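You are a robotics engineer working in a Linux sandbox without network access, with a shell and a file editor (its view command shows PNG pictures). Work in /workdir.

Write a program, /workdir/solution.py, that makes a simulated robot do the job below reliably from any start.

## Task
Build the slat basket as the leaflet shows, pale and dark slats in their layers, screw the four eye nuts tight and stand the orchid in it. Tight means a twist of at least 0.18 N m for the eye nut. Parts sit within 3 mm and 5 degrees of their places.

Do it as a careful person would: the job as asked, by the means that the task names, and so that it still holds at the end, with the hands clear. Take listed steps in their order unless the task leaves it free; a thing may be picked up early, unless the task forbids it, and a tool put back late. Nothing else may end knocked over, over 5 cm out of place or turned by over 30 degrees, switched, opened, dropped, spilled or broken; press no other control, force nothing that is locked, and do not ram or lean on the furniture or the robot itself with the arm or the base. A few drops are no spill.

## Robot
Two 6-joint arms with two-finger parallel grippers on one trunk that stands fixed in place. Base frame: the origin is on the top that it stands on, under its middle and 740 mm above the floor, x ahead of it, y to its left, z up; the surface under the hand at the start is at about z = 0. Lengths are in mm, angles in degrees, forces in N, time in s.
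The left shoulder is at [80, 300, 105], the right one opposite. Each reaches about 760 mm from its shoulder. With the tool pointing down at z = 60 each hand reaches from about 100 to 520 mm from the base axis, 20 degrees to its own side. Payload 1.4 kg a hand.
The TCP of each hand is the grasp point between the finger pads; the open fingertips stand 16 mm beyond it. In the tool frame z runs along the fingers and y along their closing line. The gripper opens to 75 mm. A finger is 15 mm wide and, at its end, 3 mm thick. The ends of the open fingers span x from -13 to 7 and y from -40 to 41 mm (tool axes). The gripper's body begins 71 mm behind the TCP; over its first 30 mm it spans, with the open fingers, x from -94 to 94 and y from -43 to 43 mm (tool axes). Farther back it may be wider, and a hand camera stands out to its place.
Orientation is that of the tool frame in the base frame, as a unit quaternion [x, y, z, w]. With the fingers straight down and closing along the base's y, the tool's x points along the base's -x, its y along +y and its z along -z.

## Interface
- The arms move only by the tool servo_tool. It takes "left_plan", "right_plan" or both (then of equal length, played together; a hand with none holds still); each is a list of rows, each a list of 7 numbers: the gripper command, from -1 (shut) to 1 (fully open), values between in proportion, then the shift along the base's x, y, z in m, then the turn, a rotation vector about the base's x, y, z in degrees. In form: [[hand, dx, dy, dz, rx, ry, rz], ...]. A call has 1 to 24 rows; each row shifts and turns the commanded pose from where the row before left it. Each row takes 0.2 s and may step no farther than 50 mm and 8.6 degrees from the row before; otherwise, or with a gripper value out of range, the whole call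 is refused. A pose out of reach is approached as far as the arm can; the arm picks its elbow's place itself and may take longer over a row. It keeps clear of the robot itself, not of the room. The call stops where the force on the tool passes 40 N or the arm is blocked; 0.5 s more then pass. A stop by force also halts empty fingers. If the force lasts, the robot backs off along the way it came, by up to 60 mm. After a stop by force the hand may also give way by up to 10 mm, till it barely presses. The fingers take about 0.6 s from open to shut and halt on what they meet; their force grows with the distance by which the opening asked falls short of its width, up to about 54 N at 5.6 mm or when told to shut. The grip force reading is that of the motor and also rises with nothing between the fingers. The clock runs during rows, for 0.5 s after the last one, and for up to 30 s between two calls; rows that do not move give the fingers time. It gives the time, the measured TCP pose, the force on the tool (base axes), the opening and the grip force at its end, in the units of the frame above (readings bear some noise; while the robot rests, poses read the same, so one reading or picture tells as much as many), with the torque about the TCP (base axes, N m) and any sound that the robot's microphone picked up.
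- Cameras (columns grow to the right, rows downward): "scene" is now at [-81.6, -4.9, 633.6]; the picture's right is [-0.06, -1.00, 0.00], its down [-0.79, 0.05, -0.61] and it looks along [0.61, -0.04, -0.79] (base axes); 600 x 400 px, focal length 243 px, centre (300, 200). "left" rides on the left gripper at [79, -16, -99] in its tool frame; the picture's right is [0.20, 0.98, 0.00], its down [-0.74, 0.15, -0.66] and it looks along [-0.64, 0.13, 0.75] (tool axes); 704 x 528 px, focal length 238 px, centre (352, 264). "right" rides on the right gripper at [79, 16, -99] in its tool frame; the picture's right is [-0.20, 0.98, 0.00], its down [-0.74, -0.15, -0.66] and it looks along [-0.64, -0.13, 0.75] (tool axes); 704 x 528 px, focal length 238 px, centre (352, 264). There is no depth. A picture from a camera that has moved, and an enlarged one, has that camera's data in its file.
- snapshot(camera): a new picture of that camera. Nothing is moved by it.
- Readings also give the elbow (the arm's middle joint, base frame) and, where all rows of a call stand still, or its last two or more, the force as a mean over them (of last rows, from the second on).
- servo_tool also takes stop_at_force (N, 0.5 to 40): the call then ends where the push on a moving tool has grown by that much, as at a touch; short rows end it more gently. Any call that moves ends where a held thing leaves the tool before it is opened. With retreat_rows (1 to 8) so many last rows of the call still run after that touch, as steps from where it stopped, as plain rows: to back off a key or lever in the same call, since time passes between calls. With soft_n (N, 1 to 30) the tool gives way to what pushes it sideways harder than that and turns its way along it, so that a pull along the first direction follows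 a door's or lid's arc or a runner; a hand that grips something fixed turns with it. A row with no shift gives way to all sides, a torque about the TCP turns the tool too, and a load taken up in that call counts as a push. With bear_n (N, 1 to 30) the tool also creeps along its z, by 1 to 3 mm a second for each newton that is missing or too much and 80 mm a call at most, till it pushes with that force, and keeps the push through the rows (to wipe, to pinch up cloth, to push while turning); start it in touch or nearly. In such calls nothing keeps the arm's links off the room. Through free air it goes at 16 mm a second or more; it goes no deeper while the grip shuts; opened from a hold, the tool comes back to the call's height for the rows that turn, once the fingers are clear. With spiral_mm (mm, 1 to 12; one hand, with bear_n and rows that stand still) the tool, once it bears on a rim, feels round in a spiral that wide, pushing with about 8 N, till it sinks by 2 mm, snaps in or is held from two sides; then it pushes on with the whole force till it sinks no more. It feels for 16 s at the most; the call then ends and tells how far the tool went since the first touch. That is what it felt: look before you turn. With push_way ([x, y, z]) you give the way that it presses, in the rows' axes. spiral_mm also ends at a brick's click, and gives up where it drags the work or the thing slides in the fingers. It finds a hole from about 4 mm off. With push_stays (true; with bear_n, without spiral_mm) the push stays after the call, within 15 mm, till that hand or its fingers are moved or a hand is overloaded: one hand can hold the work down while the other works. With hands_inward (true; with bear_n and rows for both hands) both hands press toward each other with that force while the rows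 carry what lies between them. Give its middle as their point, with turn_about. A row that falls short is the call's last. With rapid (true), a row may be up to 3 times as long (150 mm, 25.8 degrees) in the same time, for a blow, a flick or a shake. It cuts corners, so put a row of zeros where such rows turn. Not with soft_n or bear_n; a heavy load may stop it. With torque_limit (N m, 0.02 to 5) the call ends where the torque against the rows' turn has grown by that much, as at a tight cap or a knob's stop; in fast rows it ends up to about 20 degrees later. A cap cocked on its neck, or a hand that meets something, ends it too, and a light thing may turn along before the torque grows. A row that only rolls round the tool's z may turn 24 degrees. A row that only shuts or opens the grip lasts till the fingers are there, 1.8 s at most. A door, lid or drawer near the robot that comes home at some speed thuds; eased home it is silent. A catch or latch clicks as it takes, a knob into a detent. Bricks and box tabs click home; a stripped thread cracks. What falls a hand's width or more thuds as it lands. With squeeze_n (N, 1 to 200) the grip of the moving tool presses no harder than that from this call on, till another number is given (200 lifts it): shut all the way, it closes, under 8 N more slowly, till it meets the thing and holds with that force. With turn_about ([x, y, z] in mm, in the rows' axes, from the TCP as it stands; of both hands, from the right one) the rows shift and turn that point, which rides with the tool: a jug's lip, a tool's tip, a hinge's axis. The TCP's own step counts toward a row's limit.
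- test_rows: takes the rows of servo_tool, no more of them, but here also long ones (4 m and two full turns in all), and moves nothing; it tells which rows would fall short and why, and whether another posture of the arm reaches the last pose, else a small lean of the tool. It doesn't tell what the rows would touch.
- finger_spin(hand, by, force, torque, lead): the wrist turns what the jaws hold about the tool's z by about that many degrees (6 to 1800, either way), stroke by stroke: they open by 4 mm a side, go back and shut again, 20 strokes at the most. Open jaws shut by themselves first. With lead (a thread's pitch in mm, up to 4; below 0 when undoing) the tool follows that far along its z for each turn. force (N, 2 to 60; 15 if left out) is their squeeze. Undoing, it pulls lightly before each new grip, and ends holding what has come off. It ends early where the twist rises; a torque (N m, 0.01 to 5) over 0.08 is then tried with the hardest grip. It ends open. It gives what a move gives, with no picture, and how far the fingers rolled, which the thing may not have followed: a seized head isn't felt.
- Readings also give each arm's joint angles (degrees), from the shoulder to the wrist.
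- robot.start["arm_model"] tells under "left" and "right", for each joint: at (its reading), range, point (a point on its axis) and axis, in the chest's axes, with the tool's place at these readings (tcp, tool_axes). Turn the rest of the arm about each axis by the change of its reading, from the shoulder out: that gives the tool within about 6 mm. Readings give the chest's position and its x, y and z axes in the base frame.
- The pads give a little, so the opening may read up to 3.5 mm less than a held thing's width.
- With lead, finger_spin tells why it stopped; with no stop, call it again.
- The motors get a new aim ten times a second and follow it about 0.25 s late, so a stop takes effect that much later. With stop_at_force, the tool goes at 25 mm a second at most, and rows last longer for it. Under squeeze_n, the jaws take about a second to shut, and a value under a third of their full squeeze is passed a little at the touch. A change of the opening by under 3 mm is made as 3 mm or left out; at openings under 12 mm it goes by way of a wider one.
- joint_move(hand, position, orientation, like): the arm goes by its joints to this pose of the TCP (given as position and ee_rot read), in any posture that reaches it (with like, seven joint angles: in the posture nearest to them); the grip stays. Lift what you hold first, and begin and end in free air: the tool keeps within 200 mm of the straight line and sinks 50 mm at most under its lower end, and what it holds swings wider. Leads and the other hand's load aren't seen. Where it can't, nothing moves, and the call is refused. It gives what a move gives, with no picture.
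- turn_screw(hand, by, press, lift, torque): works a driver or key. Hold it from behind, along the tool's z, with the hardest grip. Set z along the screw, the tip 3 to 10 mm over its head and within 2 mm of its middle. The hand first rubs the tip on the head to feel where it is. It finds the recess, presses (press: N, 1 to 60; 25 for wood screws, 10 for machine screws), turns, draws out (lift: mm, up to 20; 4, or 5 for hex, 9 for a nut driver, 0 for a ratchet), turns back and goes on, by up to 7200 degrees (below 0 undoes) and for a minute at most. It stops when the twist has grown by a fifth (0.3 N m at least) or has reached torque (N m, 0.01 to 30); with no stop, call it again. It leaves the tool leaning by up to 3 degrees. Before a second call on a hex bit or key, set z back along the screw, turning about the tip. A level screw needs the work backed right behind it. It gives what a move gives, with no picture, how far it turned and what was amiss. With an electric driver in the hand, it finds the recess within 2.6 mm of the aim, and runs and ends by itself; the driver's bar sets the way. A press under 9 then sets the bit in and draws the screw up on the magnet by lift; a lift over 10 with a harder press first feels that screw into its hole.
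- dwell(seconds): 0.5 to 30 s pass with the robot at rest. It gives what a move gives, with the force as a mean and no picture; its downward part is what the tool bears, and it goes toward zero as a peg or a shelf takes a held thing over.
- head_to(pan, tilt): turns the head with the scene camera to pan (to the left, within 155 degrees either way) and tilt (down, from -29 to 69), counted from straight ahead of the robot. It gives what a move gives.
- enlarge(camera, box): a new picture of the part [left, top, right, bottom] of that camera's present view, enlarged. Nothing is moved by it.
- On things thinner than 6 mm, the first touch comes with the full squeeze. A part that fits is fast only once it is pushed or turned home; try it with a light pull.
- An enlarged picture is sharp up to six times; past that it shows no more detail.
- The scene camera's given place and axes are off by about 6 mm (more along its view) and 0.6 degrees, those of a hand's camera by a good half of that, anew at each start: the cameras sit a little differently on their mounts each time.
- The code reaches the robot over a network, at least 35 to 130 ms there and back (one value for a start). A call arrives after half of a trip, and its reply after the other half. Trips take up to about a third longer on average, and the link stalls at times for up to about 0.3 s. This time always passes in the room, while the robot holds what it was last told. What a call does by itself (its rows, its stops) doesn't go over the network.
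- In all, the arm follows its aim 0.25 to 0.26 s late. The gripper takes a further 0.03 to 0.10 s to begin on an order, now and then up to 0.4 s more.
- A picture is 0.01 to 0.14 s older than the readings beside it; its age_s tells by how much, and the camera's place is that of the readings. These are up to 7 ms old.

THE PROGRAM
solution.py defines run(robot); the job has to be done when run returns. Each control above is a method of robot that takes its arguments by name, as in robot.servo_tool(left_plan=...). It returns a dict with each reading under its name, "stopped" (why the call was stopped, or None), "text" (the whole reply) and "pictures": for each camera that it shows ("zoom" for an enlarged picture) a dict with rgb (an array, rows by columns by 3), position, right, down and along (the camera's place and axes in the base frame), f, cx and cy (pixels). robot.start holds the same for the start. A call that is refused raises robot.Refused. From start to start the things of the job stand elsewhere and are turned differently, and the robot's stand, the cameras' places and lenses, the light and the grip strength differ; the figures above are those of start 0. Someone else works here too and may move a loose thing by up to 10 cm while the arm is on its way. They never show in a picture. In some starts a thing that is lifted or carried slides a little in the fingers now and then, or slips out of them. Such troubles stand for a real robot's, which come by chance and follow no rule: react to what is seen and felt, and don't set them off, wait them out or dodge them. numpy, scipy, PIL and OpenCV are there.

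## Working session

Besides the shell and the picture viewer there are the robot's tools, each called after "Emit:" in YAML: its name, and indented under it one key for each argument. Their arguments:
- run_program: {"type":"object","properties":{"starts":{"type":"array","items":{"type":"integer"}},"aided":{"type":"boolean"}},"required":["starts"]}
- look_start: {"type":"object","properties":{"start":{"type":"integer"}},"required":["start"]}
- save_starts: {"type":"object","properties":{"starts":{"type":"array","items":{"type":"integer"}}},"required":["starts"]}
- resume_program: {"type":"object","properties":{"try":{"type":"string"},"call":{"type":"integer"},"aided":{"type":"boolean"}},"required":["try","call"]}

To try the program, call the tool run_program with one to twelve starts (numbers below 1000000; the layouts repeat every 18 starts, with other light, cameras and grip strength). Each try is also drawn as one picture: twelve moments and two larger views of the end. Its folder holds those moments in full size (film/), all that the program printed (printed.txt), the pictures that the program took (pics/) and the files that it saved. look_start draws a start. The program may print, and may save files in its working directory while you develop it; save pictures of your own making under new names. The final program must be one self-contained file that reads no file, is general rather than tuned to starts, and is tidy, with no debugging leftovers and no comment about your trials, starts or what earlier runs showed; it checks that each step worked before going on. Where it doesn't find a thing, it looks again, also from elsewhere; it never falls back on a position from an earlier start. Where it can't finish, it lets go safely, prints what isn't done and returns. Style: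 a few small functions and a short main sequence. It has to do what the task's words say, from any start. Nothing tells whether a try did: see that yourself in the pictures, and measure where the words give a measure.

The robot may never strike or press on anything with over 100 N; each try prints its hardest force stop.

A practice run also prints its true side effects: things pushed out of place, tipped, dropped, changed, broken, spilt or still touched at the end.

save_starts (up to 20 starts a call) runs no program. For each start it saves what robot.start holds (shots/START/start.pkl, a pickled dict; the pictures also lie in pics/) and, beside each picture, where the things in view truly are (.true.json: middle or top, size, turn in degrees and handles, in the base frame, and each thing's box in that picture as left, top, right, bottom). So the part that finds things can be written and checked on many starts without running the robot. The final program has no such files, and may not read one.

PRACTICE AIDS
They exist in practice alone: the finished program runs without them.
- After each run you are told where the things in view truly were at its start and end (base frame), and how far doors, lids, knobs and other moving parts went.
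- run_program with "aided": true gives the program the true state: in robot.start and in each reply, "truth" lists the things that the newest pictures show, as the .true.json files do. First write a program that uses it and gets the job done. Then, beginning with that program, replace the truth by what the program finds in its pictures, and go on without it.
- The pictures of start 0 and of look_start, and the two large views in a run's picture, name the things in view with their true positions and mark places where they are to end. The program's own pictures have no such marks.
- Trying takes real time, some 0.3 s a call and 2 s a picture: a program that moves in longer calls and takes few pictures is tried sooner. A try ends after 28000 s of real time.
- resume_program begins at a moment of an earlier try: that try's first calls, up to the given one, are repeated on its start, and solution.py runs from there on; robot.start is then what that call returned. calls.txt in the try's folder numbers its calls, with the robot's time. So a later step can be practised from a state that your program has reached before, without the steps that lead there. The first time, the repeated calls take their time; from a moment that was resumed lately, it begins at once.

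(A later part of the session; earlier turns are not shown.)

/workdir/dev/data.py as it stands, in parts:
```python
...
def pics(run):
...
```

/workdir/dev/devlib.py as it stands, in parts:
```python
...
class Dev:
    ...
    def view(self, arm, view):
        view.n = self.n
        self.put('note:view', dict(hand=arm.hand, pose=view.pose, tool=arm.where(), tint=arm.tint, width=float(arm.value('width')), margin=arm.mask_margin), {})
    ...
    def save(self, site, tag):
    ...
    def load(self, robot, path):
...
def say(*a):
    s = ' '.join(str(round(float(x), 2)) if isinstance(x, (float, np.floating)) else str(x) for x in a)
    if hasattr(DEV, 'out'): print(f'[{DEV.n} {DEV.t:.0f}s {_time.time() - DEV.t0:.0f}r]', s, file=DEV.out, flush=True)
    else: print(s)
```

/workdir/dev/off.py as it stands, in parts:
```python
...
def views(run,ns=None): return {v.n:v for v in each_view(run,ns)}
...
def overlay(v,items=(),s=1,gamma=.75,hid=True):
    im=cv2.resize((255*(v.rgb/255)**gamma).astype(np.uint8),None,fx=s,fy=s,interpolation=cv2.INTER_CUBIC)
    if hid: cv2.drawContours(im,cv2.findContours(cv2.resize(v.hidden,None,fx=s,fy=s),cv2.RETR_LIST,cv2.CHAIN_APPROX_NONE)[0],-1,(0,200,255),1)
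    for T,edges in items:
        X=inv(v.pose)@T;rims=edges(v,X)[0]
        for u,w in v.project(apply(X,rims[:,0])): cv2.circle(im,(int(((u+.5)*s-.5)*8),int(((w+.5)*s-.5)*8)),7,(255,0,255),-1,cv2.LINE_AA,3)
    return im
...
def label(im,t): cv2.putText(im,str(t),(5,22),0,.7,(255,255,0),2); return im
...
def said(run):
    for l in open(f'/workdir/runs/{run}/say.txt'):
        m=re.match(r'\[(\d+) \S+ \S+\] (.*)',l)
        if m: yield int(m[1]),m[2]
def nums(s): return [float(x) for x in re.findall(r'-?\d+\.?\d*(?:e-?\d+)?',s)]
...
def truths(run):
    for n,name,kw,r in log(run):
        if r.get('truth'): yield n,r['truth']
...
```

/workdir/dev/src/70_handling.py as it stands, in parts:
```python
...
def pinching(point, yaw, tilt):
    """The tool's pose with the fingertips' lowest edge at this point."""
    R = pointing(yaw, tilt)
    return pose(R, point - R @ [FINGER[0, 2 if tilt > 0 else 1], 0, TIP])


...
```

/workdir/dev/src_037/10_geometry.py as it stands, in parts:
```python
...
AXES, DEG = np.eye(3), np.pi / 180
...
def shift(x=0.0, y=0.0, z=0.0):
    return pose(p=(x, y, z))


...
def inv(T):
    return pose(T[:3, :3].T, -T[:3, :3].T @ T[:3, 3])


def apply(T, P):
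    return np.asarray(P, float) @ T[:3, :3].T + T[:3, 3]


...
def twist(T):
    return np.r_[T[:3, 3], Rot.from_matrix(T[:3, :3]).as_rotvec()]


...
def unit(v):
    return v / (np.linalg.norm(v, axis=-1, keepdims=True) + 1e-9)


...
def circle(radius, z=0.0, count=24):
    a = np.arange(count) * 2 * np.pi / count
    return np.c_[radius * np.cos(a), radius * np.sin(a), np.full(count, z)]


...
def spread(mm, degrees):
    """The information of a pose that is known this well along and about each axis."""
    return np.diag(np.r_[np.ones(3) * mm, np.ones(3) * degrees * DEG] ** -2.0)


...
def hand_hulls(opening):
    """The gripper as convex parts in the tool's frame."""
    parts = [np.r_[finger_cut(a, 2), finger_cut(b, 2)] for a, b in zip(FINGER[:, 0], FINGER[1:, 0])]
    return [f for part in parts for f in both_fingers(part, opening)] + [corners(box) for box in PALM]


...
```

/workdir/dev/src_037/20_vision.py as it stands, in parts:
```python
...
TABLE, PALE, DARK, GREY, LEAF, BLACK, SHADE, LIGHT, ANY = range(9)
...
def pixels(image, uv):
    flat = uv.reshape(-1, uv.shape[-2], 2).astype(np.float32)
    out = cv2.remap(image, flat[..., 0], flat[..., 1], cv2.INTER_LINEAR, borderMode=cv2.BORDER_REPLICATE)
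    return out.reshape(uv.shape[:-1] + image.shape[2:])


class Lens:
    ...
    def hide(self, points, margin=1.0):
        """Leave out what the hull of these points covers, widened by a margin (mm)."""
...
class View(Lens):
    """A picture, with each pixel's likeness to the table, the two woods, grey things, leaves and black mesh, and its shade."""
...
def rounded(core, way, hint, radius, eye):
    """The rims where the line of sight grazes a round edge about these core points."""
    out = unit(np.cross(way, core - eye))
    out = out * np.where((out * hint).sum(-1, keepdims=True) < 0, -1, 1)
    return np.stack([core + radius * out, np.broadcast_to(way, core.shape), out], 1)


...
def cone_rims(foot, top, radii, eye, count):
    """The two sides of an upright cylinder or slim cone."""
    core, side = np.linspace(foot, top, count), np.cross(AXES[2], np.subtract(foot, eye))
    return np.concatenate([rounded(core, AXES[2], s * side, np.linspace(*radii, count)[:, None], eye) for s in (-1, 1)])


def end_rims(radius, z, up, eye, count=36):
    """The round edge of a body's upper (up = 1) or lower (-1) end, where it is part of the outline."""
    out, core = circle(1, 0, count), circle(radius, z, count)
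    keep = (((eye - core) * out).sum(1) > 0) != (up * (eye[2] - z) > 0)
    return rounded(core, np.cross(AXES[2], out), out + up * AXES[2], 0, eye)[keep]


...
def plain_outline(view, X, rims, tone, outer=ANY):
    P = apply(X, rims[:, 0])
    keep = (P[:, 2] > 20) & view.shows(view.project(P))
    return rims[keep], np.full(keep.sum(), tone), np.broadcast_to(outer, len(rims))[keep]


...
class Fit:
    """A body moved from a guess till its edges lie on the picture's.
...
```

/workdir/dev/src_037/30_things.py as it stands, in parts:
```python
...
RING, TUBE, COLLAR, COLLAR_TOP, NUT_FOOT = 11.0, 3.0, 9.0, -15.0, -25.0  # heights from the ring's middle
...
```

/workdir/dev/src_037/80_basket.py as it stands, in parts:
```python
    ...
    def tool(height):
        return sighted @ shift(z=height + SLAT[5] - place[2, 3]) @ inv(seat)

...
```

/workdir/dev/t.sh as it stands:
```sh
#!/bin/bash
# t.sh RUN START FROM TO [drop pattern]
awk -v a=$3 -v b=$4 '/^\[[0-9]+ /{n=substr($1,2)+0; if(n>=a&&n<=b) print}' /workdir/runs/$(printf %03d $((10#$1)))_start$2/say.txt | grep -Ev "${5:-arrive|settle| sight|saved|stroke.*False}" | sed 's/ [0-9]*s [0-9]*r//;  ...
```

```bash
cd /workdir/dev; cat > /tmp/a.py <<'E'
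import sys; sys.path.insert(0,'/workdir/dev'); from off import *
B=[];H={}
for run in sorted(glob.glob('/workdir/runs/03[4567]_*')):
    run=os.path.basename(run); kind=None
    if not os.path.exists(f'/workdir/runs/{run}/say.txt'): continue
    for n,l in said(run):
        if l.startswith('move'): kind=l.split()[1]
        if l.startswith('walled'): kind=None
        if l.startswith(' sight'):
            a=nums(l.split('[')[0]); b=nums(l.split(']')[1].split('[')[0]); B.append((a[0],b[0],b[1],run,n))
        if l.startswith(' held') and kind: H.setdefault(kind,[]).append((nums(l)[0],nums(l)[1],vec(l)[0],run,n))
print(len(B),'jig',np.percentile([b[0] for b in B],[0,.1,1,5,50]),'basket',np.percentile([b[1] for b in B],[0,.1,1,5,50]))
print([b for b in B if b[1]<.5][:30])
for k,v in H.items():
    print(k,len(v),np.percentile([x[0] for x in v],[0,1,5,25,50]))
    for x in v:
        if (x[0]<.6 or np.abs(x[2][:3]).max()>3.5 or np.abs(x[2][3:]).max()>5) and (k in('upright','orchid') or x[0]<.6): print('   ',x)
E
python3 /tmp/a.py; grep -h "out of reach" /workdir/runs/03[67]_*/say.txt | grep -v TROUBLE | cut -c1-260 | head -20
```

```text
1066 jig [0.02 0.04 0.34 0.57 0.79] basket [0.01 0.01 0.33 0.51 0.76]
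[(0.65, 0.4, 30.0, '034_start25', 140), (0.76, 0.36, 28.0, '035_start37', 155), (0.68, 0.49, 45.0, '035_start43', 191), (0.72, 0.48, 27.0, '035_start47', 156), (0.43, 0.4, 237.0, '036_start51', 1188), (0.52, 0.35, 164.0, '036_start61', 1234), (0.53, 0.42, 147.0, '036_start64', 441), (0.42, 0.32, 233.0, '036_start64', 1137), (0.42, 0.36, 218.0, '036_start67', 1280), (0.42, 0.41, 244.0, '037_start56', 842), (0.44, 0.41, 206.0, '037_start56', 844), (0.39, 0.45, 168.0, '037_start56', 884), (0.34, 0.38, 172.0, '037_start56', 887), (0.33, 0.36, 171.0, '037_start56', 894), (0.34, 0.38, 168.0, '037_start56', 902), (0.29, 0.33, 165.0, '037_start56', 911), (0.06, 0.07, 255.0, '037_start59', 680), (0.45, 0.42, 329.0, '037_start59', 752), (0.39, 0.38, 240.0, '037_start59', 755), (0.09, 0.01, 302.0, '037_start59', 812), (0.08, 0.01, 294.0, '037_start59', 814), (0.13, 0.04, 338.0, '037_start59', 851), (0.15, 0.08, 344.0, '037_start59', 854), (0.16, 0.02, 302.0, '037_start59', 898), (0.16, 0.02, 300.0, '037_start59', 900), (0.02, 0.01, 278.0, '037_start59', 1017), (0.04, 0.02, 274.0, '037_start59', 1019), (0.44, 0.42, 260.0, '037_start60', 427), (0.46, 0.43, 298.0, '037_start60', 429), (0.45, 0.43, 260.0, '037_start60', 517)]
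orchid 69 [0.79 0.82 0.87 0.96 1.  ]
    (1.0, 48.0, array([ 3.93,  0.07,  0.64, -0.51,  0.65, -0.07]), '034_start31', 150)
    (0.98, 48.0, array([-3.63, -1.01,  2.49, -1.37,  0.24, -0.08]), '034_start34', 150)
    (1.0, 48.0, array([ 4.41, -0.71,  1.6 , -0.16, -0.77, -0.01]), '035_start47', 151)
    (0.94, 47.0, array([ 6.13, -2.69,  0.1 ,  0.06,  0.84,  0.06]), '037_start84', 1821)
pale 775 [0.48 0.6  0.68 0.76 0.83]
    (0.57, 127.0, array([ 0.43, -0.06, -0.55,  0.17, -0.36, -0.01]), '036_start53', 184)
    (0.55, 83.0, array([-0.39,  0.18,  0.43,  0.01,  0.06, -0.01]), '036_start64', 374)
    (0.58, 116.0, array([ 0.08,  0.  , -0.29,  0.1 , -0.12, -0.02]), '036_start67', 178)
    (0.48, 90.0, array([-1.31, -0.08,  0.09, -0.02,  0.1 ,  0.12]), '037_start59', 821)
    (0.57, 124.0, array([-0.05, -0.07, -0.55,  0.09, -1.6 , -0.15]), '037_start59', 897)
    (0.49, 125.0, array([ 1.65, -0.44, -1.72,  0.17, -0.85,  0.2 ]), '037_start59', 904)
    (0.58, 127.0, array([ 0.77, -0.11, -0.83,  0.19, -0.52,  0.06]), '037_start71', 183)
dark 593 [0.42 0.58 0.65 0.75 0.84]
    (0.59, 88.0, array([-22.83,   0.05,   0.12,   0.03,   1.08,  -0.19]), '036_start50', 477)
    (0.49, 128.0, array([-7.8 , -0.42, -0.68, -0.14, -1.49,  0.82]), '036_start53', 303)
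    (0.42, 113.0, array([ 1.53, -0.27, -1.33,  0.11, -0.91,  0.16]), '036_start54', 353)
    (0.57, 139.0, array([-0.35,  0.13,  0.1 ,  0.15,  0.17, -0.17]), '036_start62', 301)
    (0.59, 106.0, array([-0.99,  0.35,  0.67, -0.02,  0.15, -0.18]), '036_start62', 587)
    (0.58, 130.0, array([ 0.95, -0.05, -0.63,  0.51, -0.61,  0.01]), '036_start64', 492)
    (0.54, 123.0, array([ 1.49, -0.23, -1.2 , -0.02, -0.84,  0.04]), '037_start68', 836)
    (0.55, 144.0, array([ 1.  , -0.22,  0.06, -0.15,  0.01, -0.12]), '037_start83', 312)
    (0.48, 119.0, array([ 4.45,  0.12,  2.5 ,  0.04,  4.4 , -0.56]), '037_start83', 346)
eye 132 [0.12 0.27 0.5  0.78 0.98]
    (0.45, 40.0, array([-0.13,  0.15, -0.12,  0.15, -0.65,  0.  ]), '036_start51', 903)
    (0.48, 40.0, array([ 0.15,  0.03, -0.13, -0.02, -0.29, -0.  ]), '036_start52', 883)
    (0.42, 40.0, array([0.58, 0.09, 0.34, 0.14, 0.28, 0.  ]), '036_start52', 899)
    (0.55, 40.0, array([-0.13, -0.  ,  0.08,  0.06, -0.34,  0.  ]), '036_start52', 1022)
    (0.57, 40.0, array([ 0.91,  0.27, -0.67,  0.23,  0.44, -0.  ]), '036_start52', 1050)
    (0.42, 40.0, array([ 0.28,  0.01, -0.24, -0.11, -0.14, -0.  ]), '036_start53', 897)
    (0.55, 40.0, array([ 0.15,  0.18, -0.36,  0.16, -0.07,  0.  ]), '036_start53', 911)
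    (0.12, 40.0, array([0.27, 0.24, 1.68, 0.16, 0.4 , 0.  ]), '036_start61', 845)
    (0.2, 40.0, array([ 0.2 ,  0.43,  1.24,  0.21, -0.12,  0.  ]), '036_start61', 868)
    (0.48, 40.0, array([-0.46,  0.23, -1.1 ,  0.18, -0.03, -0.  ]), '036_start62', 960)
    (0.52, 40.0, array([ 0.49,  0.22, -0.55,  0.23,  0.58, -0.  ]), '036_start63', 819)
    (0.52, 40.0, array([-6.41,  0.11,  3.83,  0.98,  0.19, -0.02]), '036_start66', 1037)
    (0.52, 40.0, array([ 0.23,  0.14, -0.41,  0.07,  0.54,  0.  ]), '036_start67', 963)
upright 73 [0.1  0.1  0.48 0.75 0.98]
    (0.1, 40.0, array([-0.03, -0.03,  0.08, -0.01, -0.03,  0.  ]), '037_start55', 902)
    (0.1, 40.0, array([-0.32, -0.1 ,  0.31, -0.03,  0.03,  0.  ]), '037_start55', 905)
    (0.48, 40.0, array([-0.38,  0.23, -0.12,  0.03,  0.03, -0.  ]), '037_start58', 1043)
    (0.52, 40.0, array([ 0.81,  0.12, -0.72,  0.34,  0.54, -0.  ]), '037_start68', 1768)
    (0.45, 40.0, array([-0.28,  0.06,  0.18,  0.1 , -0.6 , -0.  ]), '037_start80', 1111)
    (0.48, 40.0, array([-0.59,  0.25,  0.12, -0.04,  0.79,  0.  ]), '037_start80', 1126)
    (0.52, 40.0, array([-0.41,  0.04,  0.25,  0.07, -0.26, -0.01]), '037_start84', 1388)
    (0.6, 40.0, array([-5.65,  0.16,  2.87,  0.55,  0.69, -0.  ]), '037_start84', 1552)
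    raise Mishap(f"the {kind.name}'s place is out of reach" if sources else f"no {kind.name} was found")
    raise Mishap(f"the {kind.name}'s place is out of reach" if sources else f"no {kind.name} was found")
    raise Mishap(f"the {kind.name}'s place is out of reach" if sources else f"no {kind.name} was found")
    raise Mishap(f"the {kind.name}'s place is out of reach" if sources else f"no {kind.name} was found")
    raise Mishap(f"the {kind.name}'s place is out of reach" if sources else f"no {kind.name} was found")
[428 959s 1849r] stop left ["left hand out of reach, approached as far as the arm can: row 3 (row 3: the arm would meet the robot's body; short by 4.0 mm and 0.0 degrees)"]
<run_path>.Mishap: the left arm was stopped: its way is out of reach
[334 654s 1120r] stop right ['right hand out of reach, approached as far as the arm can: row 2 (row 2: joint 4 at its end (1 is at the shoulder); short by 5.0 mm and 1.0 degrees)']
<run_path>.Mishap: the right arm was stopped: its way is out of reach
[335 654s 1120r] stop right ['right hand out of reach, approached as far as the arm can: row 1 (row 1: joint 4 at its end (1 is at the shoulder); short by 4.0 mm and 0.0 degrees)']
[1101 2692s 3738r] stop right ['right hand out of reach, approached as far as the arm can: row 10 (row 10: joint 4 at its end (1 is at the shoulder); short by 3.0 mm and 0.0 degrees)']
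[1104 2734s 3798r] stop right ['right hand out of reach, approached as far as the arm can: row 8 (row 8: joint 4 at its end (1 is at the shoulder); short by 4.0 mm and 0.0 degrees)']
[362 776s 1380r] stop left ["left hand out of reach, approached as far as the arm can: row 10 (row 10: the arm would meet the robot's body; short by 15.0 mm and 2.0 degrees)"]
<run_path>.Mishap: the left arm was stopped: its way is out of reach
[421 926s 1781r] stop left ["left hand out of reach, approached as far as the arm can: row 10 (row 10: the arm would meet the robot's body; short by 16.0 mm and 2.0 degrees)"]
<run_path>.Mishap: the left arm was stopped: its way is out of reach
[552 1208s 2180r] stop left ["left hand out of reach, approached as far as the arm can: row 1 (row 1: the arm would meet the robot's body; short by 8.0 mm and 2.0 degrees)"]
<run_path>.Mishap: the left arm was stopped: its way is out of reach
[1357 3218s 4303r] stop right ['right hand out of reach, approached as far as the arm can: row 20 (row 20: joint 4 at its end (1 is at the shoulder); short by 6.0 mm and 0.0 degrees)']
[1428 3516s 4655r] stop right ['right hand out of reach, approached as far as the arm can: row 18 (row 18: joint 4 at its end (1 is at the shoulder); short by 5.0 mm and 0.0 degrees)']
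```

```bash
cd /workdir/dev; cat > /tmp/a.py <<'E'
import sys; sys.path.insert(0,'/workdir/dev'); from off import *
ims=[]
for run,ns in (('036_start61',(845,868)),('037_start55',(902,905)),('036_start66',(1037,)),('037_start84',(1552,)),('036_start52',(899,)),('037_start80',(1111,)),('036_start53',(897,))):
    for n,v in views(run,ns).items():
        ims.append(label(cv2.resize(overlay(v),(528,396)),f'{run} {n}'))
im=np.vstack([np.hstack(ims[i:i+3]) for i in (0,3,6)]); Image.fromarray(im).save('/tmp/m.png')
E
python3 /tmp/a.py; W=170 ./t.sh 36 61 835 960 | head -30
```

```text
[837]   seen [('eye ^', [380.0, 372.0], 0.74)]
[837]  confirm 1.0 [-3.51 -0.39  0.  ] 25.0 0.01
[841]  pick left [-0.25 -0.15  0.99] 5.4
[843]  held 0.95 40 [ 1.65  0.16 -0.45  0.56  0.42 -0.  ]
[845]  held 0.12 40 [0.27 0.24 1.68 0.16 0.4  0.  ]
[853]   touch [-1.9   5.16  0.  ] [[ 1.47 -0.91  4.31]] [-2.6  1.5  3.6]
[861]   touch [0. 0. 0.] [[ 2.15 -0.61  4.32]] [-0.4 -0.2  5.4]
[867]   touch [1.69 0.62 0.  ] [[ 0.01 -0.51  1.3 ]] [-2.6  1.7  3. ]
[868]  held 0.2 40 [ 0.2   0.43  1.24  0.21 -0.12  0.  ]
[953] stop left stopped in row 12 (left hand): the torque grew by the amount asked; the commanded pose is now the measured one
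[953]   stroke 21 -0.74 66.26 [-0.08 -1.44  0.33] [ 2.5 -0.1  2.1] [ 0.    0.11 -0.13] 27.2 True
[954]    step 71.26 68.13 0.49 [-6.6 -0.2 -0.9] [ 0.08 -0.2   0.54] 27.2 None
[955]    step 76.26 72.36 0.4 [-1.3 -0.2 -1.2] [-0.06  0.12  0.45] 27.2 None
[956]    step 81.26 77.85 0.53 [ 3.8 -1.7  1.1] [0.01 0.03 0.58] 27.5 None
[956]  tight 1967.85 0.53
[958] DONE screw on eye nut 3
[958] move eye nut right 3.12 [ 569.65 -206.25] [246.91  34.39   5.3 ] [-1.37  2.49] 40.0 27.0 False
```

View /tmp/m.png

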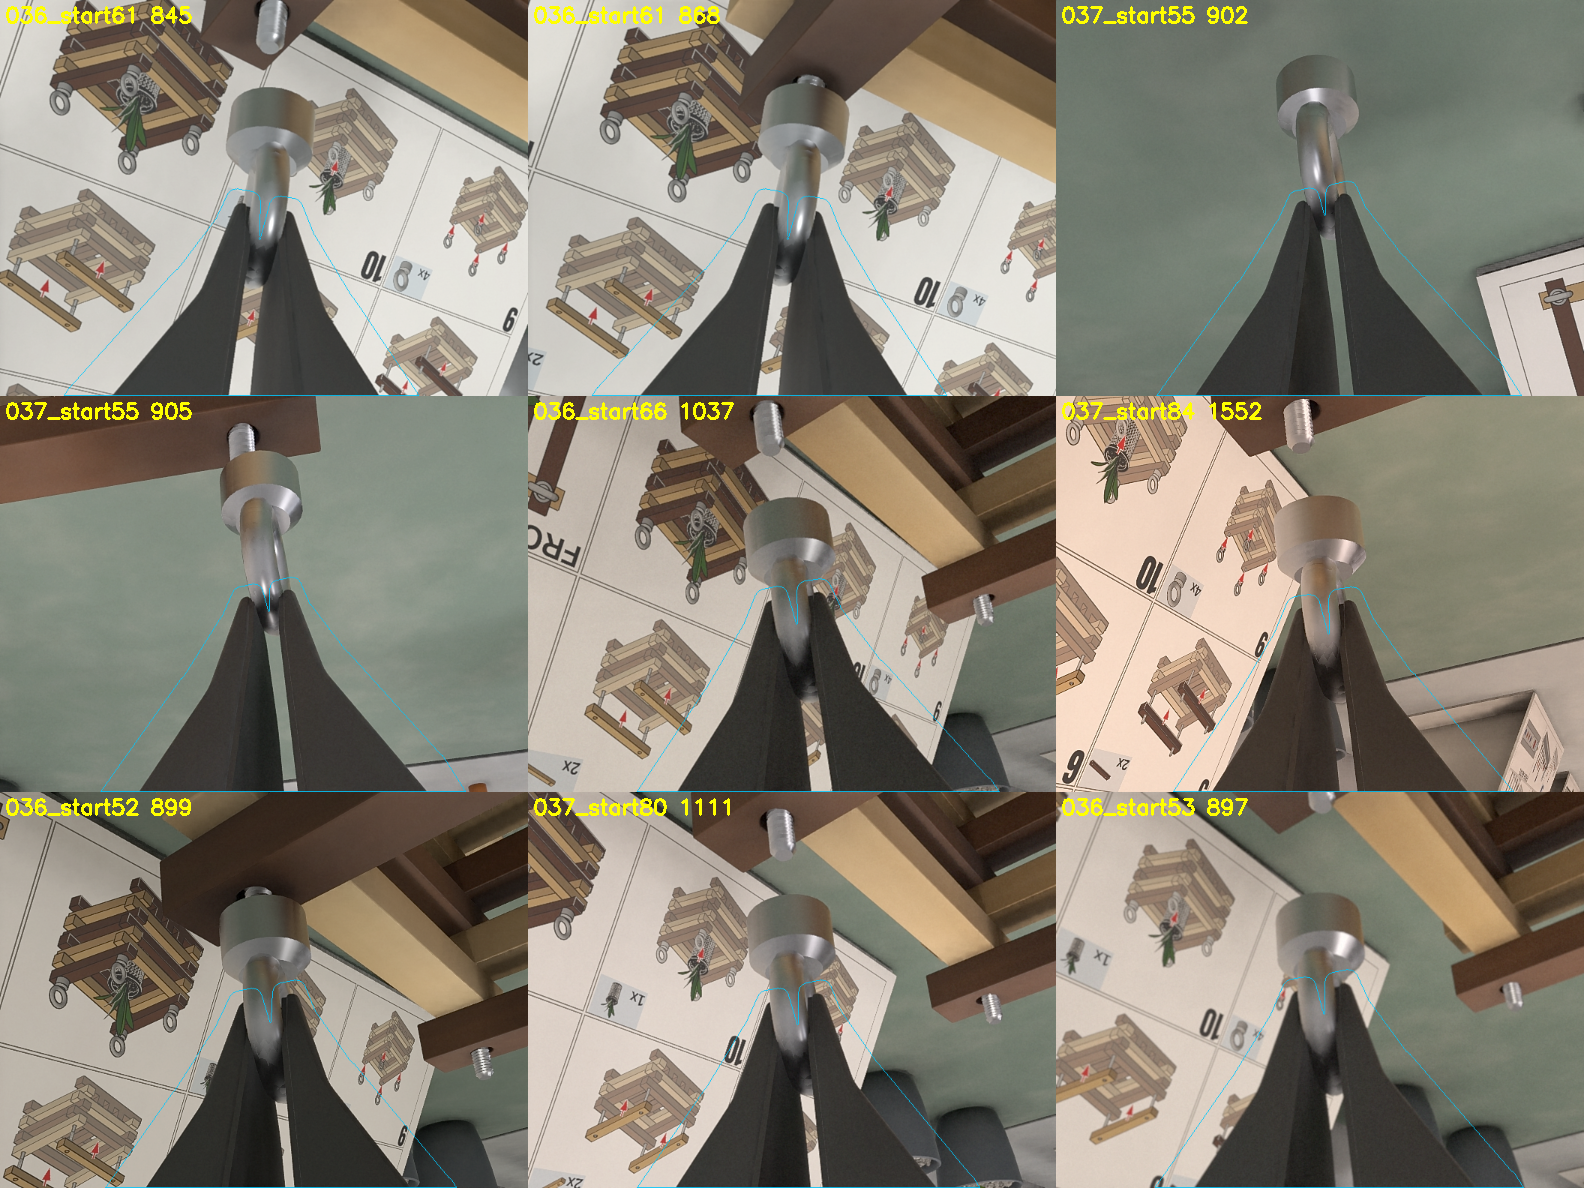

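```bash
cd /workdir/dev; W=130 ./t.sh 36 66 1028 1120 | head -14; echo; W=130 ./t.sh 37 84 1540 1640 | head -14; echo;  W=130 ./t.sh 37 55 893 1000 | head -14
cat > /tmp/a.py <<'E'
import sys; sys.path.insert(0,'/workdir/dev'); from off import *
for n,tr in truths('037_start55'):
    if n in(902,905): print(n,[t for t in (tr['things'] if isinstance(tr,dict) else tr) if 'nut' in t['name']])
E
python3 /tmp/a.py | cut -c1-900
```

```text
[1029]   seen [('eye ^', [362.0, -305.0], 0.7)]
[1029]  confirm 1.0 [-2.67  1.55  0.  ] 25.0 0.01
[1033]  pick right [0.78 0.14 0.22] 5.3
[1035]  held 1.0 40 [ 3.55 -0.06 -0.43 -0.33  0.84  0.  ]
[1037]  held 0.52 40 [-6.41  0.11  3.83  0.98  0.19 -0.02]
[1043]   touch [-4.93  2.44  0.  ] [[1.26 1.87 0.37]] [-2.  -0.3  2.6]
[1049]   touch [0. 0. 0.] [[1.81 0.98 0.79]] [-3.5 -0.6  1.8]
[1055]   touch [0.8  1.61 0.  ] [[1.4  1.99 0.61]] [-2.7 -0.4  2.6]
[1060]   touch [-1.   1.5  0. ] [[2.2  1.39 1.21]] [-2.8 -0.4  3. ]
[1065]   touch [-1.8  -0.11  0.  ] [[1.43 1.11 0.62]] [-1.6 -0.5  3.8]
[1071]   touch [-0.8  -1.61  0.  ] [[2.32 2.21 1.09]] [-1.1  0.1  2.9]
[1077]   touch [ 1.  -1.5  0. ] [[1.26 2.55 1.44]] [-1.8  0.   2.7]
[1082]   touch [1.8  0.11 0.  ] [[1.69 2.12 1.29]] [-1.9 -1.2  3.3]
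[1087]   touch [0. 0. 0.] [[1.86 2.26 1.33]] [-1.5 -0.4  4. ]

[1543]   seen [('upright', [332.0, -307.0], 0.69)]
[1543]  confirm True 0.69 [-2.45 -1.54  0.  ] 25.0
[1547]  pick right [-0.19 -0.45  0.79] 5.4
[1549]  held 0.95 40 [ 1.87 -0.03 -0.78  0.02  0.64  0.  ]
[1552]  held 0.6 40 [-5.65  0.16  2.87  0.55  0.69 -0.  ]
[1557]   touch [-5.39  1.11  0.  ] [[ 1.83  2.6  -0.73]] [-1.  -0.4  1. ]
[1566]   touch [0. 0. 0.] [[2.14 1.84 0.62]] [1.4 1.  2.3]
[1575]   touch [0.36 1.76 0.  ] [[ 1.76  1.16 -0.06]] [-1.4 -0.5  1.2]
[1584]   touch [-1.35  1.2   0.  ] [[ 2.28  0.94 -0.7 ]] [-2.3  0.   0.6]
[1589]   touch [-1.71 -0.57  0.  ] [[ 1.81  3.14 -0.73]] [-6.5 -3.3 -1.9]
[1596]   touch [-0.36 -1.76  0.  ] [[ 1.87  2.31 -0.13]] [-1.6 -1.2  0.7]
[1605]   touch [ 1.35 -1.2   0.  ] [[2.21 1.57 0.12]] [0.9 1.4 2.9]
[1610]   touch [1.71 0.57 0.  ] [[1.38 2.12 1.85]] [-3.1 -0.4  2.1]
[1619]   touch [0. 0. 0.] [[2.3  2.04 1.47]] [-1.2 -1.   0.6]

[895]   seen [('upright', [361.0, -309.0], 0.69), ('eye nut', [398.0, -210.0], 0.59), ('eye nut', [442.0, -226.0], 0.59), ('edgewi
[895]  confirm True 0.69 [-2.31  0.1   0.  ] 25.0
[900]  pick right [-0.16  0.09 -0.72] 5.3
[902]  held 0.1 40 [-0.03 -0.03  0.08 -0.01 -0.03  0.  ]
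[905]  held 0.1 40 [-0.32 -0.1   0.31 -0.03  0.03  0.  ]
[909] TROUBLE the right arm is held up
[915] TROUBLE the right arm is held up
[921] TROUBLE the right arm is held up
[926] TROUBLE the right arm is held up
[932] TROUBLE the right arm is held up
[937] TROUBLE the right arm is held up
902 [{'name': 'eye nut', 'centre': [367.0, -310.0, 59.0], 'size': [28.0, 18.0, 39.0], 'yaw': 165.0, 'tilt': 0, 'foot_top_z': [40.0, 79.0]}]
905 [{'name': 'eye nut', 'centre': [314.0, -43.0, 154.0], 'size': [28.0, 18.0, 39.0], 'yaw': -88.0, 'tilt': 0, 'foot_top_z': [135.0, 173.0]}]
```

```bash
cd /workdir/dev; cat > /tmp/a.py <<'E'
import sys; sys.path.insert(0,'/workdir/dev'); from off import *
import pickle
out=[]
for run in sorted(glob.glob('/workdir/runs/03[4567]_*')):
    run=os.path.basename(run); cur=None; C=[]
    if not os.path.exists(f'/workdir/runs/{run}/say.txt'): continue
    for n,l in said(run):
        if l.startswith('move'):
            cur=None; a=l.split(']')[-1].split()
            if l.endswith('True') and l.split()[1] in('upright','eye'): cur=dict(run=run,tilt=float(a[0]),ns=[],old=[],touch=[]); C.append(cur)
        if l.startswith('walled'): cur=None
        if cur and l.startswith(' pick'): cur['off']=vec(l)[0]
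        if cur and l.startswith(' held'): cur['ns'].append(n); cur['old'].append((nums(l)[0],vec(l)[0]))
        if cur and l.startswith('  touch'): cur['touch'].append((n,*vec(l)[:2]))
    C=[c for c in C if c['ns']]
    ns={n for c in C for n in c['ns']}
    notes={n:kw for n,name,kw,r in log(run) if name=='note:view' and n in ns}
    P={n:p for n,c,z,p,r in pics(run) if n in ns}
    for c in C: c['pics']=[(P[n],notes[n]) for n in c['ns']]
    out+=C
pickle.dump(out,open('/tmp/nuts.pkl','wb')); print(len(out),[len(c['touch']) for c in out], sorted({c['tilt'] for c in out}))
E
python3 /tmp/a.py
```

```text
72 [2, 2, 5, 2, 2, 2, 2, 2, 2, 2, 2, 4, 2, 4, 2, 2, 2, 2, 2, 2, 2, 3, 4, 2, 2, 2, 2, 2, 2, 3, 2, 2, 2, 2, 2, 2, 2, 2, 2, 15, 2, 2, 2, 2, 2, 0, 2, 0, 2, 2, 2, 2, 2, 2, 4, 4, 0, 2, 2, 2, 2, 0, 2, 2, 2, 2, 4, 0, 0, 5, 2, 14] [24.0, 28.0, 32.0, 35.0]
```

```bash
cd /workdir/dev; cat > /tmp/nh.py <<'E'
import sys; sys.path.insert(0,'/workdir/dev'); import off; from off import *
import pickle
C=pickle.load(open('/tmp/nuts.pkl','rb'))
def mkview(p,k):
    p=dict(p,rgb=np.array(Image.open(p['file']).convert('RGB')));v=View(p,k['pose'],k['tint']);v.tool=k['tool']
    for hull in hand_hulls(k['width']): v.hide(apply(k['tool'],hull),k['margin'])
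    return v
def contrast(view, uv, n, inner, outer, offsets):
    def tones(steps):
        return sum(pixels(view.like, uv[:, None] + (offsets + s)[:, None] * n[:, None]) for s in steps) / len(steps)
    within, beyond, rows = tones((-1.2, -2.4)), tones((1.2, 2.4)), np.arange(len(uv))
    darker = (beyond - within)[..., SHADE] / 0.25
    if (inner == ANY).all(): return np.abs(darker).clip(0, 1)
    other = np.select([outer[:, None] == each for each in (ANY, SHADE, LIGHT)],
                      [1 - beyond[rows, :, inner], darker.clip(0, 1), (-darker).clip(0, 1)],
                      beyond[rows, :, np.minimum(outer, GREY)])
    return within[rows, :, inner] * other
off.contrast=contrast
def nut_edges(view,X):
    eye,out=inv(X)[:3,3],circle(1,0,48)
    out=out[out[:,:2]@unit(eye[:2])>-0.3]
    ring=circle(1,0,48)[:,[0,2,1]]; ring=ring[(ring@unit(eye)>0.2)]
    rims=[np.stack([COLLAR*out+[0,0,COLLAR_TOP],np.cross(AXES[2],out),out],1),cone_rims((0,0,NUT_FOOT+1),(0,0,COLLAR_TOP-1),(COLLAR,COLLAR),eye,10),end_rims(COLLAR,NUT_FOOT,-1,eye,48)]
    if RINGS: rims+=[rounded(RING*ring,np.cross(AXES[1],ring),s*AXES[1],TUBE,eye) for s in(-1,1)]
    return plain_outline(view,X,np.concatenate(rims),ANY)
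RINGS=True
def in_hand(v,T,sx):
    fits=[Fit(v,T@shift(x,0,-z),nut_edges,spread([sx,.5,2.5],[1,2,1]),(10,8,5,3,2)) for x in ((0,-3,3) if sx>1 else (0,)) for z in (0,3,6,9,12)]
    return max(fits,key=lambda f:f.share),fits
if __name__=='__main__':
    ims=[]
    for c in C:
        T0=inv(pinching((-2,0,-6),0,c['tilt'])); seat=T0; s=''
        for i,(p,k) in enumerate(c['pics']):
            v=mkview(p,k); f,fits=in_hand(v,v.tool@seat,4)
            new=inv(v.tool)@f.pose; d=twist(inv(T0)@new); s+=f' | {f.share:.2f} {f.count} {d[0]:5.1f} {d[2]:5.1f} {d[4]/DEG:4.1f}'
            if i==0: o=c['old'][0]; s+=f' (old {o[1][0]:4.1f} {o[1][2]:4.1f})'
            if f.share>.5: seat=new
            if (c['run'],c['ns'][i]) in [('036_start61',845),('037_start55',902),('037_start55',905),('036_start66',1037),('037_start84',1552),('036_start52',899),('037_start80',1111),('036_start53',897),('036_start61',843)]:
                ims.append(label(cv2.resize(overlay(v,[(f.pose,nut_edges)]),(528,396)),f"{c['run']} {c['ns'][i]}"))
        print(c['run'][1:3],c['run'][-2:],c['ns'][0],len(c['touch']),s)
    Image.fromarray(np.vstack([np.hstack(ims[i:i+3]) for i in (0,3,6)])).save('/tmp/m.png')
E
time python3 /tmp/nh.py
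```

```text
36 50 604 2  | 0.90 80   1.0  -0.4 -2.7 (old  1.6 -0.5) | 0.93 80   0.3   0.1 -2.9 | 0.94 79   0.5  -0.3 -1.7
36 50 746 2  | 0.86 80  -0.2   0.2 -3.1 (old  1.5 -0.3) | 0.84 85   0.4  -2.4 -3.5 | 0.86 85  -0.4  -2.2 -2.7
36 50 1011 5  | 0.84 83   0.2  -1.6 -2.4 (old  1.1 -0.1) | 0.86 84  -0.0  -1.4 -3.0 | 0.84 83  -0.8  -1.0 -2.3
36 50 1502 2  | 0.85 81   2.5  -0.9 -3.2 (old  3.5  0.3) | 0.79 81   2.3  -0.8 -3.8 | 0.65 83   4.4  -2.8 -2.7
36 51 550 2  | 0.91 81   1.2  -0.1 -2.4 (old  1.8  0.6) | 0.95 79   0.0   0.7 -2.9 | 0.87 82   1.7  -0.8 -1.8
36 51 724 2  | 0.88 80   1.6  -0.5 -3.1 (old  1.6  0.2) | 0.85 79   0.5   0.3 -3.8 | 0.94 80   0.2   0.2 -3.1
36 51 885 2  | 0.87 83   0.0  -1.5 -3.2 (old  0.5 -0.3) | 0.90 83  -0.3  -1.2 -3.2 | 0.90 84  -0.7  -1.0 -2.0
36 51 1057 2  | 0.93 84   0.1  -2.0 -2.8 (old  0.6 -0.5) | 0.75 84  -0.1  -1.9 -3.0 | 0.75 84  -1.0  -1.5 -2.0
36 52 597 2  | 0.94 77   1.6  -0.2 -2.9 (old  1.8  0.5) | 0.91 78   1.0   0.3 -3.2 | 0.94 79   1.3  -0.1 -2.1
36 52 732 2  | 0.91 82   0.6  -2.2 -2.4 (old  1.1 -0.7) | 0.95 83   1.2  -2.7 -2.4 | 0.89 81  -0.2  -1.7 -2.2
36 52 881 2  | 0.88 82   1.0  -0.8 -2.8 (old  1.9 -0.8) | 0.84 82   0.6  -0.6 -3.2 | 0.88 80  -0.0   0.6 -2.0
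36 52 1019 4  | 0.87 82   1.1  -1.6 -2.9 (old  2.0 -1.0) | 0.73 82   0.8  -1.4 -3.3 | 0.80 84   0.7  -1.5 -2.0
36 53 561 2  | 0.86 84  -1.0  -1.1 -3.0 (old  0.3 -0.2) | 0.85 84  -2.9   0.4 -3.8 | 0.87 86  -1.9  -0.5 -1.9
36 53 713 4  | 0.85 81   0.7  -0.6 -2.9 (old  1.1 -0.6) | 0.85 81   0.6  -0.6 -3.6 | 0.84 83   0.4  -0.7 -2.7
36 53 895 2  | 0.88 78   1.4   0.6 -3.0 (old  1.4  0.4) | 0.94 78   2.3  -0.1 -3.0 | 0.90 78   1.3   0.5 -1.9
36 54 584 2  | 0.88 76   0.8   0.9 -3.3 (old  0.8  0.2) | 0.89 76  -0.0   1.4 -3.7 | 0.92 76   0.2   1.1 -2.5
36 54 725 2  | 0.90 80   0.1   0.3 -3.4 (old  0.9  0.2) | 0.89 80   0.4   0.0 -3.6 | 0.89 79  -0.4   0.4 -2.6
36 54 878 2  | 0.84 82  -0.6  -0.3 -2.1 (old  0.5  0.0) | 0.86 81  -1.2   0.1 -3.1 | 0.84 83  -1.7   0.4 -1.9
36 54 1031 2  | 0.86 79   2.2  -0.3 -2.9 (old  2.5  0.6) | 0.82 79   1.7  -0.1 -3.8 | 0.64 80   3.5  -1.7 -2.8
36 61 462 2  | 0.77 83   0.4  -1.5 -2.4 (old  0.5  0.1) | 0.87 82  -0.6  -0.9 -2.7 | 0.86 83  -1.0  -0.7 -2.6
36 61 679 2  | 0.88 82   0.7  -0.9 -2.7 (old  0.8 -0.5) | 0.82 82   0.0  -0.5 -3.3 | 0.78 82  -0.8   0.1 -2.9
36 61 843 3  | 0.84 82   2.0  -1.6 -2.5 (old  1.6 -0.5) | 0.89 88   1.3  -4.9 -3.7 | 0.86 88   0.6  -5.0 -1.5
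36 61 1059 4  | 0.65 75   3.7   0.9 -2.3 (old  2.2  0.2) | 0.64 75   2.1   2.1 -3.3 | 0.88 74   1.4   2.6 -2.2
36 62 635 2  | 0.83 83  -0.5  -0.8 -2.2 (old  0.8  0.0) | 0.94 83  -1.6  -0.1 -2.9 | 0.90 83  -1.4  -0.4 -2.0
36 62 795 2  | 0.80 75   2.1   0.7 -3.3 (old  1.8 -0.7) | 0.92 76   3.3  -0.2 -3.5 | 0.91 76   2.6   0.1 -2.5
36 62 958 2  | 0.80 82   0.4  -0.7 -2.5 (old  1.8 -0.1) | 0.89 84   0.2  -2.0 -4.0 | 0.87 84  -1.4  -1.2 -2.5
36 63 498 2  | 0.88 81  -0.0   0.9 -2.8 (old  1.9  0.0) | 0.81 81  -1.2   1.7 -3.6 | 0.89 81  -1.1   1.5 -2.5
36 63 638 2  | 0.89 81   1.5  -0.0 -2.6 (old  2.0  0.7) | 0.86 81   2.2  -0.6 -2.8 | 0.86 81   0.4   0.5 -2.8
36 63 802 2  | 0.84 83   0.7  -1.6 -2.3 (old  1.6 -0.7) | 0.80 82   1.1  -1.9 -2.5 | 0.84 83   0.3  -1.6 -1.2
36 63 954 3  | 0.83 81   0.3   0.4 -2.8 (old  1.5 -0.3) | 0.67 82   2.9  -1.1 -3.0 | 0.68 82   3.0  -1.5 -3.1
36 64 521 2  | 0.88 82   0.5  -1.2 -2.2 (old  1.6 -0.3) | 0.88 82  -1.0  -0.1 -3.0 | 0.88 84  -0.9  -0.4 -2.0
36 64 672 2  | 0.86 79   1.0   0.3 -2.8 (old  1.5 -1.0) | 0.87 79   1.9  -0.4 -2.8 | 0.89 81   1.1  -0.2 -1.8
36 64 838 2  | 0.86 84  -0.6  -0.7 -3.1 (old  1.6 -0.1) | 0.87 83   0.3  -1.3 -2.7 | 0.87 83  -1.9   0.0 -2.1
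36 64 1010 2  | 0.85 82  -0.3  -1.2 -2.8 (old  1.4 -0.5) | 0.79 82  -0.9  -0.8 -3.3 | 0.81 83  -1.1  -0.9 -2.6
36 65 669 2  | 0.85 82  -0.1  -0.6 -2.8 (old  1.3 -0.1) | 0.87 82  -1.1   0.1 -3.2 | 0.89 82  -1.0  -0.1 -1.8
36 65 828 2  | 0.91 81   1.4   0.0 -2.7 (old  0.9 -0.8) | 0.88 84   2.3  -2.9 -2.4 | 0.81 84   2.1  -3.1 -1.9
36 65 992 2  | 0.90 82   1.4  -1.0 -2.5 (old  1.7 -1.0) | 0.90 84   3.0  -3.4 -2.3 | 0.85 84   0.7  -2.0 -1.0
36 66 731 2  | 0.91 82   0.2  -1.0 -2.9 (old  1.7 -0.2) | 0.93 82  -0.5  -0.6 -3.1 | 0.88 84  -0.6  -0.6 -1.9
36 66 871 2  | 0.94 81   1.2   0.4 -2.7 (old  1.6 -1.2) | 0.89 81   1.4   0.2 -3.0 | 0.86 81   0.7   0.4 -2.5
36 66 1035 15  | 0.87 79   1.7   0.1 -2.4 (old  3.5 -0.4) | 0.86 79   0.7   0.6 -3.2 | 0.85 82   1.6  -1.8 -1.3
36 67 628 2  | 0.91 81   1.0  -0.8 -2.4 (old  2.3 -0.9) | 0.86 81   0.4  -0.3 -2.5 | 0.90 82   0.2  -0.3 -1.7
36 67 786 2  | 0.92 84   0.1  -2.1 -2.0 (old  1.1 -1.4) | 0.88 84  -0.1  -2.0 -2.4 | 0.81 84  -1.2  -1.5 -1.8
36 67 947 2  | 0.93 80   0.5  -0.4 -2.8 (old  1.7 -1.3) | 0.89 81   0.4  -0.5 -3.0 | 0.86 83   0.5  -0.6 -0.9
36 67 1098 2  | 0.91 81   0.6  -0.2 -2.9 (old  2.8 -1.0) | 0.71 82   0.6  -0.3 -3.1 | 0.84 82   0.2  -0.3 -2.6
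37 55 761 2  | 0.87 79   0.8   0.3 -2.6 (old  0.7 -0.5) | 0.92 79  -0.1   1.0 -3.1 | 0.91 79   0.5   0.3 -1.8
37 55 902 0  | 0.84 98   0.5 -13.5 -3.4 (old -0.0  0.1) | 0.83 98   0.8 -13.9 -3.4
37 57 851 2  | 0.93 81   1.3  -0.8 -2.5 (old  1.4 -1.3) | 0.94 81   0.9  -0.6 -2.8 | 0.89 81   0.7  -0.6 -2.2
37 57 1004 0  | 0.95 79   2.2  -0.8 -2.3 (old  2.0 -1.2)
37 57 1184 2  | 0.94 83   0.9  -1.8 -2.3 (old  2.1 -1.2) | 0.87 83   0.8  -1.8 -2.5 | 0.88 83   0.0  -1.4 -2.0
37 57 1351 2  | 0.96 78   2.2  -0.3 -2.8 (old  3.2 -0.2) | 0.87 79   1.7   0.1 -3.0 | 0.89 79   1.0   0.5 -2.1
37 57 1511 2  | 0.91 81   1.5  -0.6 -2.9 (old  2.9 -2.0) | 0.85 81   2.1  -1.1 -2.7 | 0.94 81   1.6  -0.9 -2.2
37 58 631 2  | 0.92 83  -0.3  -1.1 -2.6 (old  0.7 -1.3) | 0.95 83  -1.0  -0.6 -2.9 | 0.86 83  -1.7  -0.2 -2.7
37 58 862 2  | 0.94 82   0.9  -1.4 -2.9 (old  1.5 -0.5) | 0.91 82   1.1  -1.6 -3.0 | 0.85 82   0.7  -1.6 -2.1
37 58 1027 2  | 0.89 82   0.9  -1.6 -2.1 (old  1.9 -1.7) | 0.85 82   0.5  -1.3 -3.0 | 0.89 84  -0.2  -1.1 -1.0
37 58 1180 4  | 0.94 81   2.4  -1.2 -3.0 (old  2.2 -0.7) | 0.81 81   1.6  -0.7 -3.4 | 0.83 81   1.3  -0.6 -2.5
37 68 1243 4  | 0.90 80   1.4   0.3 -2.7 (old  1.9 -0.1) | 0.95 80   0.4   1.0 -3.3 | 0.90 79   0.6   0.7 -2.7
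37 68 1399 0  | 0.90 82  -1.2   0.6 -3.2 (old  0.7  0.6)
37 68 1577 2  | 0.90 81   0.3   0.2 -3.1 (old  2.0 -0.1) | 0.95 81   0.8  -0.2 -3.0 | 0.86 81  -0.2   0.3 -2.5
37 68 1749 2  | 0.80 82   0.8  -1.3 -1.8 (old  2.2 -0.9) | 0.87 82   1.6  -1.8 -1.8 | 0.88 82   0.8  -1.5 -0.2
37 68 1904 2  | 0.81 80   0.7   0.2 -2.5 (old  1.5  0.2) | 0.74 81   0.4   0.3 -3.2 | 0.63 81   4.4  -2.0 -1.9
37 71 678 2  | 0.84 83   0.5  -2.0 -1.9 (old  0.4 -0.7) | 0.90 83  -1.1  -0.8 -3.1 | 0.90 83  -1.1  -1.0 -2.1
37 80 660 0  | 0.83 82   1.2  -1.2 -2.6 (old  1.2 -0.2)
37 80 749 2  | 0.87 82   0.4  -0.6 -2.4 (old  1.2  0.1) | 0.90 82  -0.6  -0.0 -3.0 | 0.93 80  -0.5  -0.3 -1.9
37 80 943 2  | 0.81 81  -0.1   0.3 -2.6 (old  1.1 -0.2) | 0.93 81   0.5  -0.2 -3.1 | 0.90 81  -0.3   0.1 -1.8
37 80 1109 2  | 0.90 82   0.5  -0.8 -2.6 (old  0.5  0.1) | 0.87 82  -0.4  -0.2 -3.5 | 0.89 82   0.0  -0.7 -1.2
37 80 1257 2  | 0.80 83  -0.5  -0.8 -2.9 (old  0.4 -0.1) | 0.69 84  -0.7  -0.8 -3.7 | 0.64 84   2.8  -3.0 -2.6
37 84 781 4  | 0.89 84   0.4  -1.7 -2.1 (old  1.6 -0.8) | 0.88 86   0.1  -3.7 -3.9 | 0.90 86  -0.6  -3.4 -2.7
37 84 1057 0  | 0.91 82   0.4  -0.3 -2.2 (old  0.6 -0.8)
37 84 1129 0  | 0.88 84   0.1  -1.1 -2.6 (old  1.0 -0.6)
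37 84 1199 5  | 0.86 84   0.1  -1.3 -3.0 (old  0.7 -1.3) | 0.83 84   0.2  -1.4 -3.2 | 0.87 84   0.8  -2.0 -1.9
37 84 1386 2  | 0.87 75   2.6   0.3 -3.3 (old  3.2 -0.8) | 0.87 75   2.4   0.4 -3.4 | 0.88 75   1.2   0.8 -2.5
37 84 1549 14  | 0.89 83   1.0  -1.1 -2.3 (old  1.9 -0.8) | 0.76 83   1.8  -1.6 -2.9 | 0.64 86   2.6  -4.4 -2.0
real	0m49.248s
user	0m48.955s
sys	0m0.217s
```

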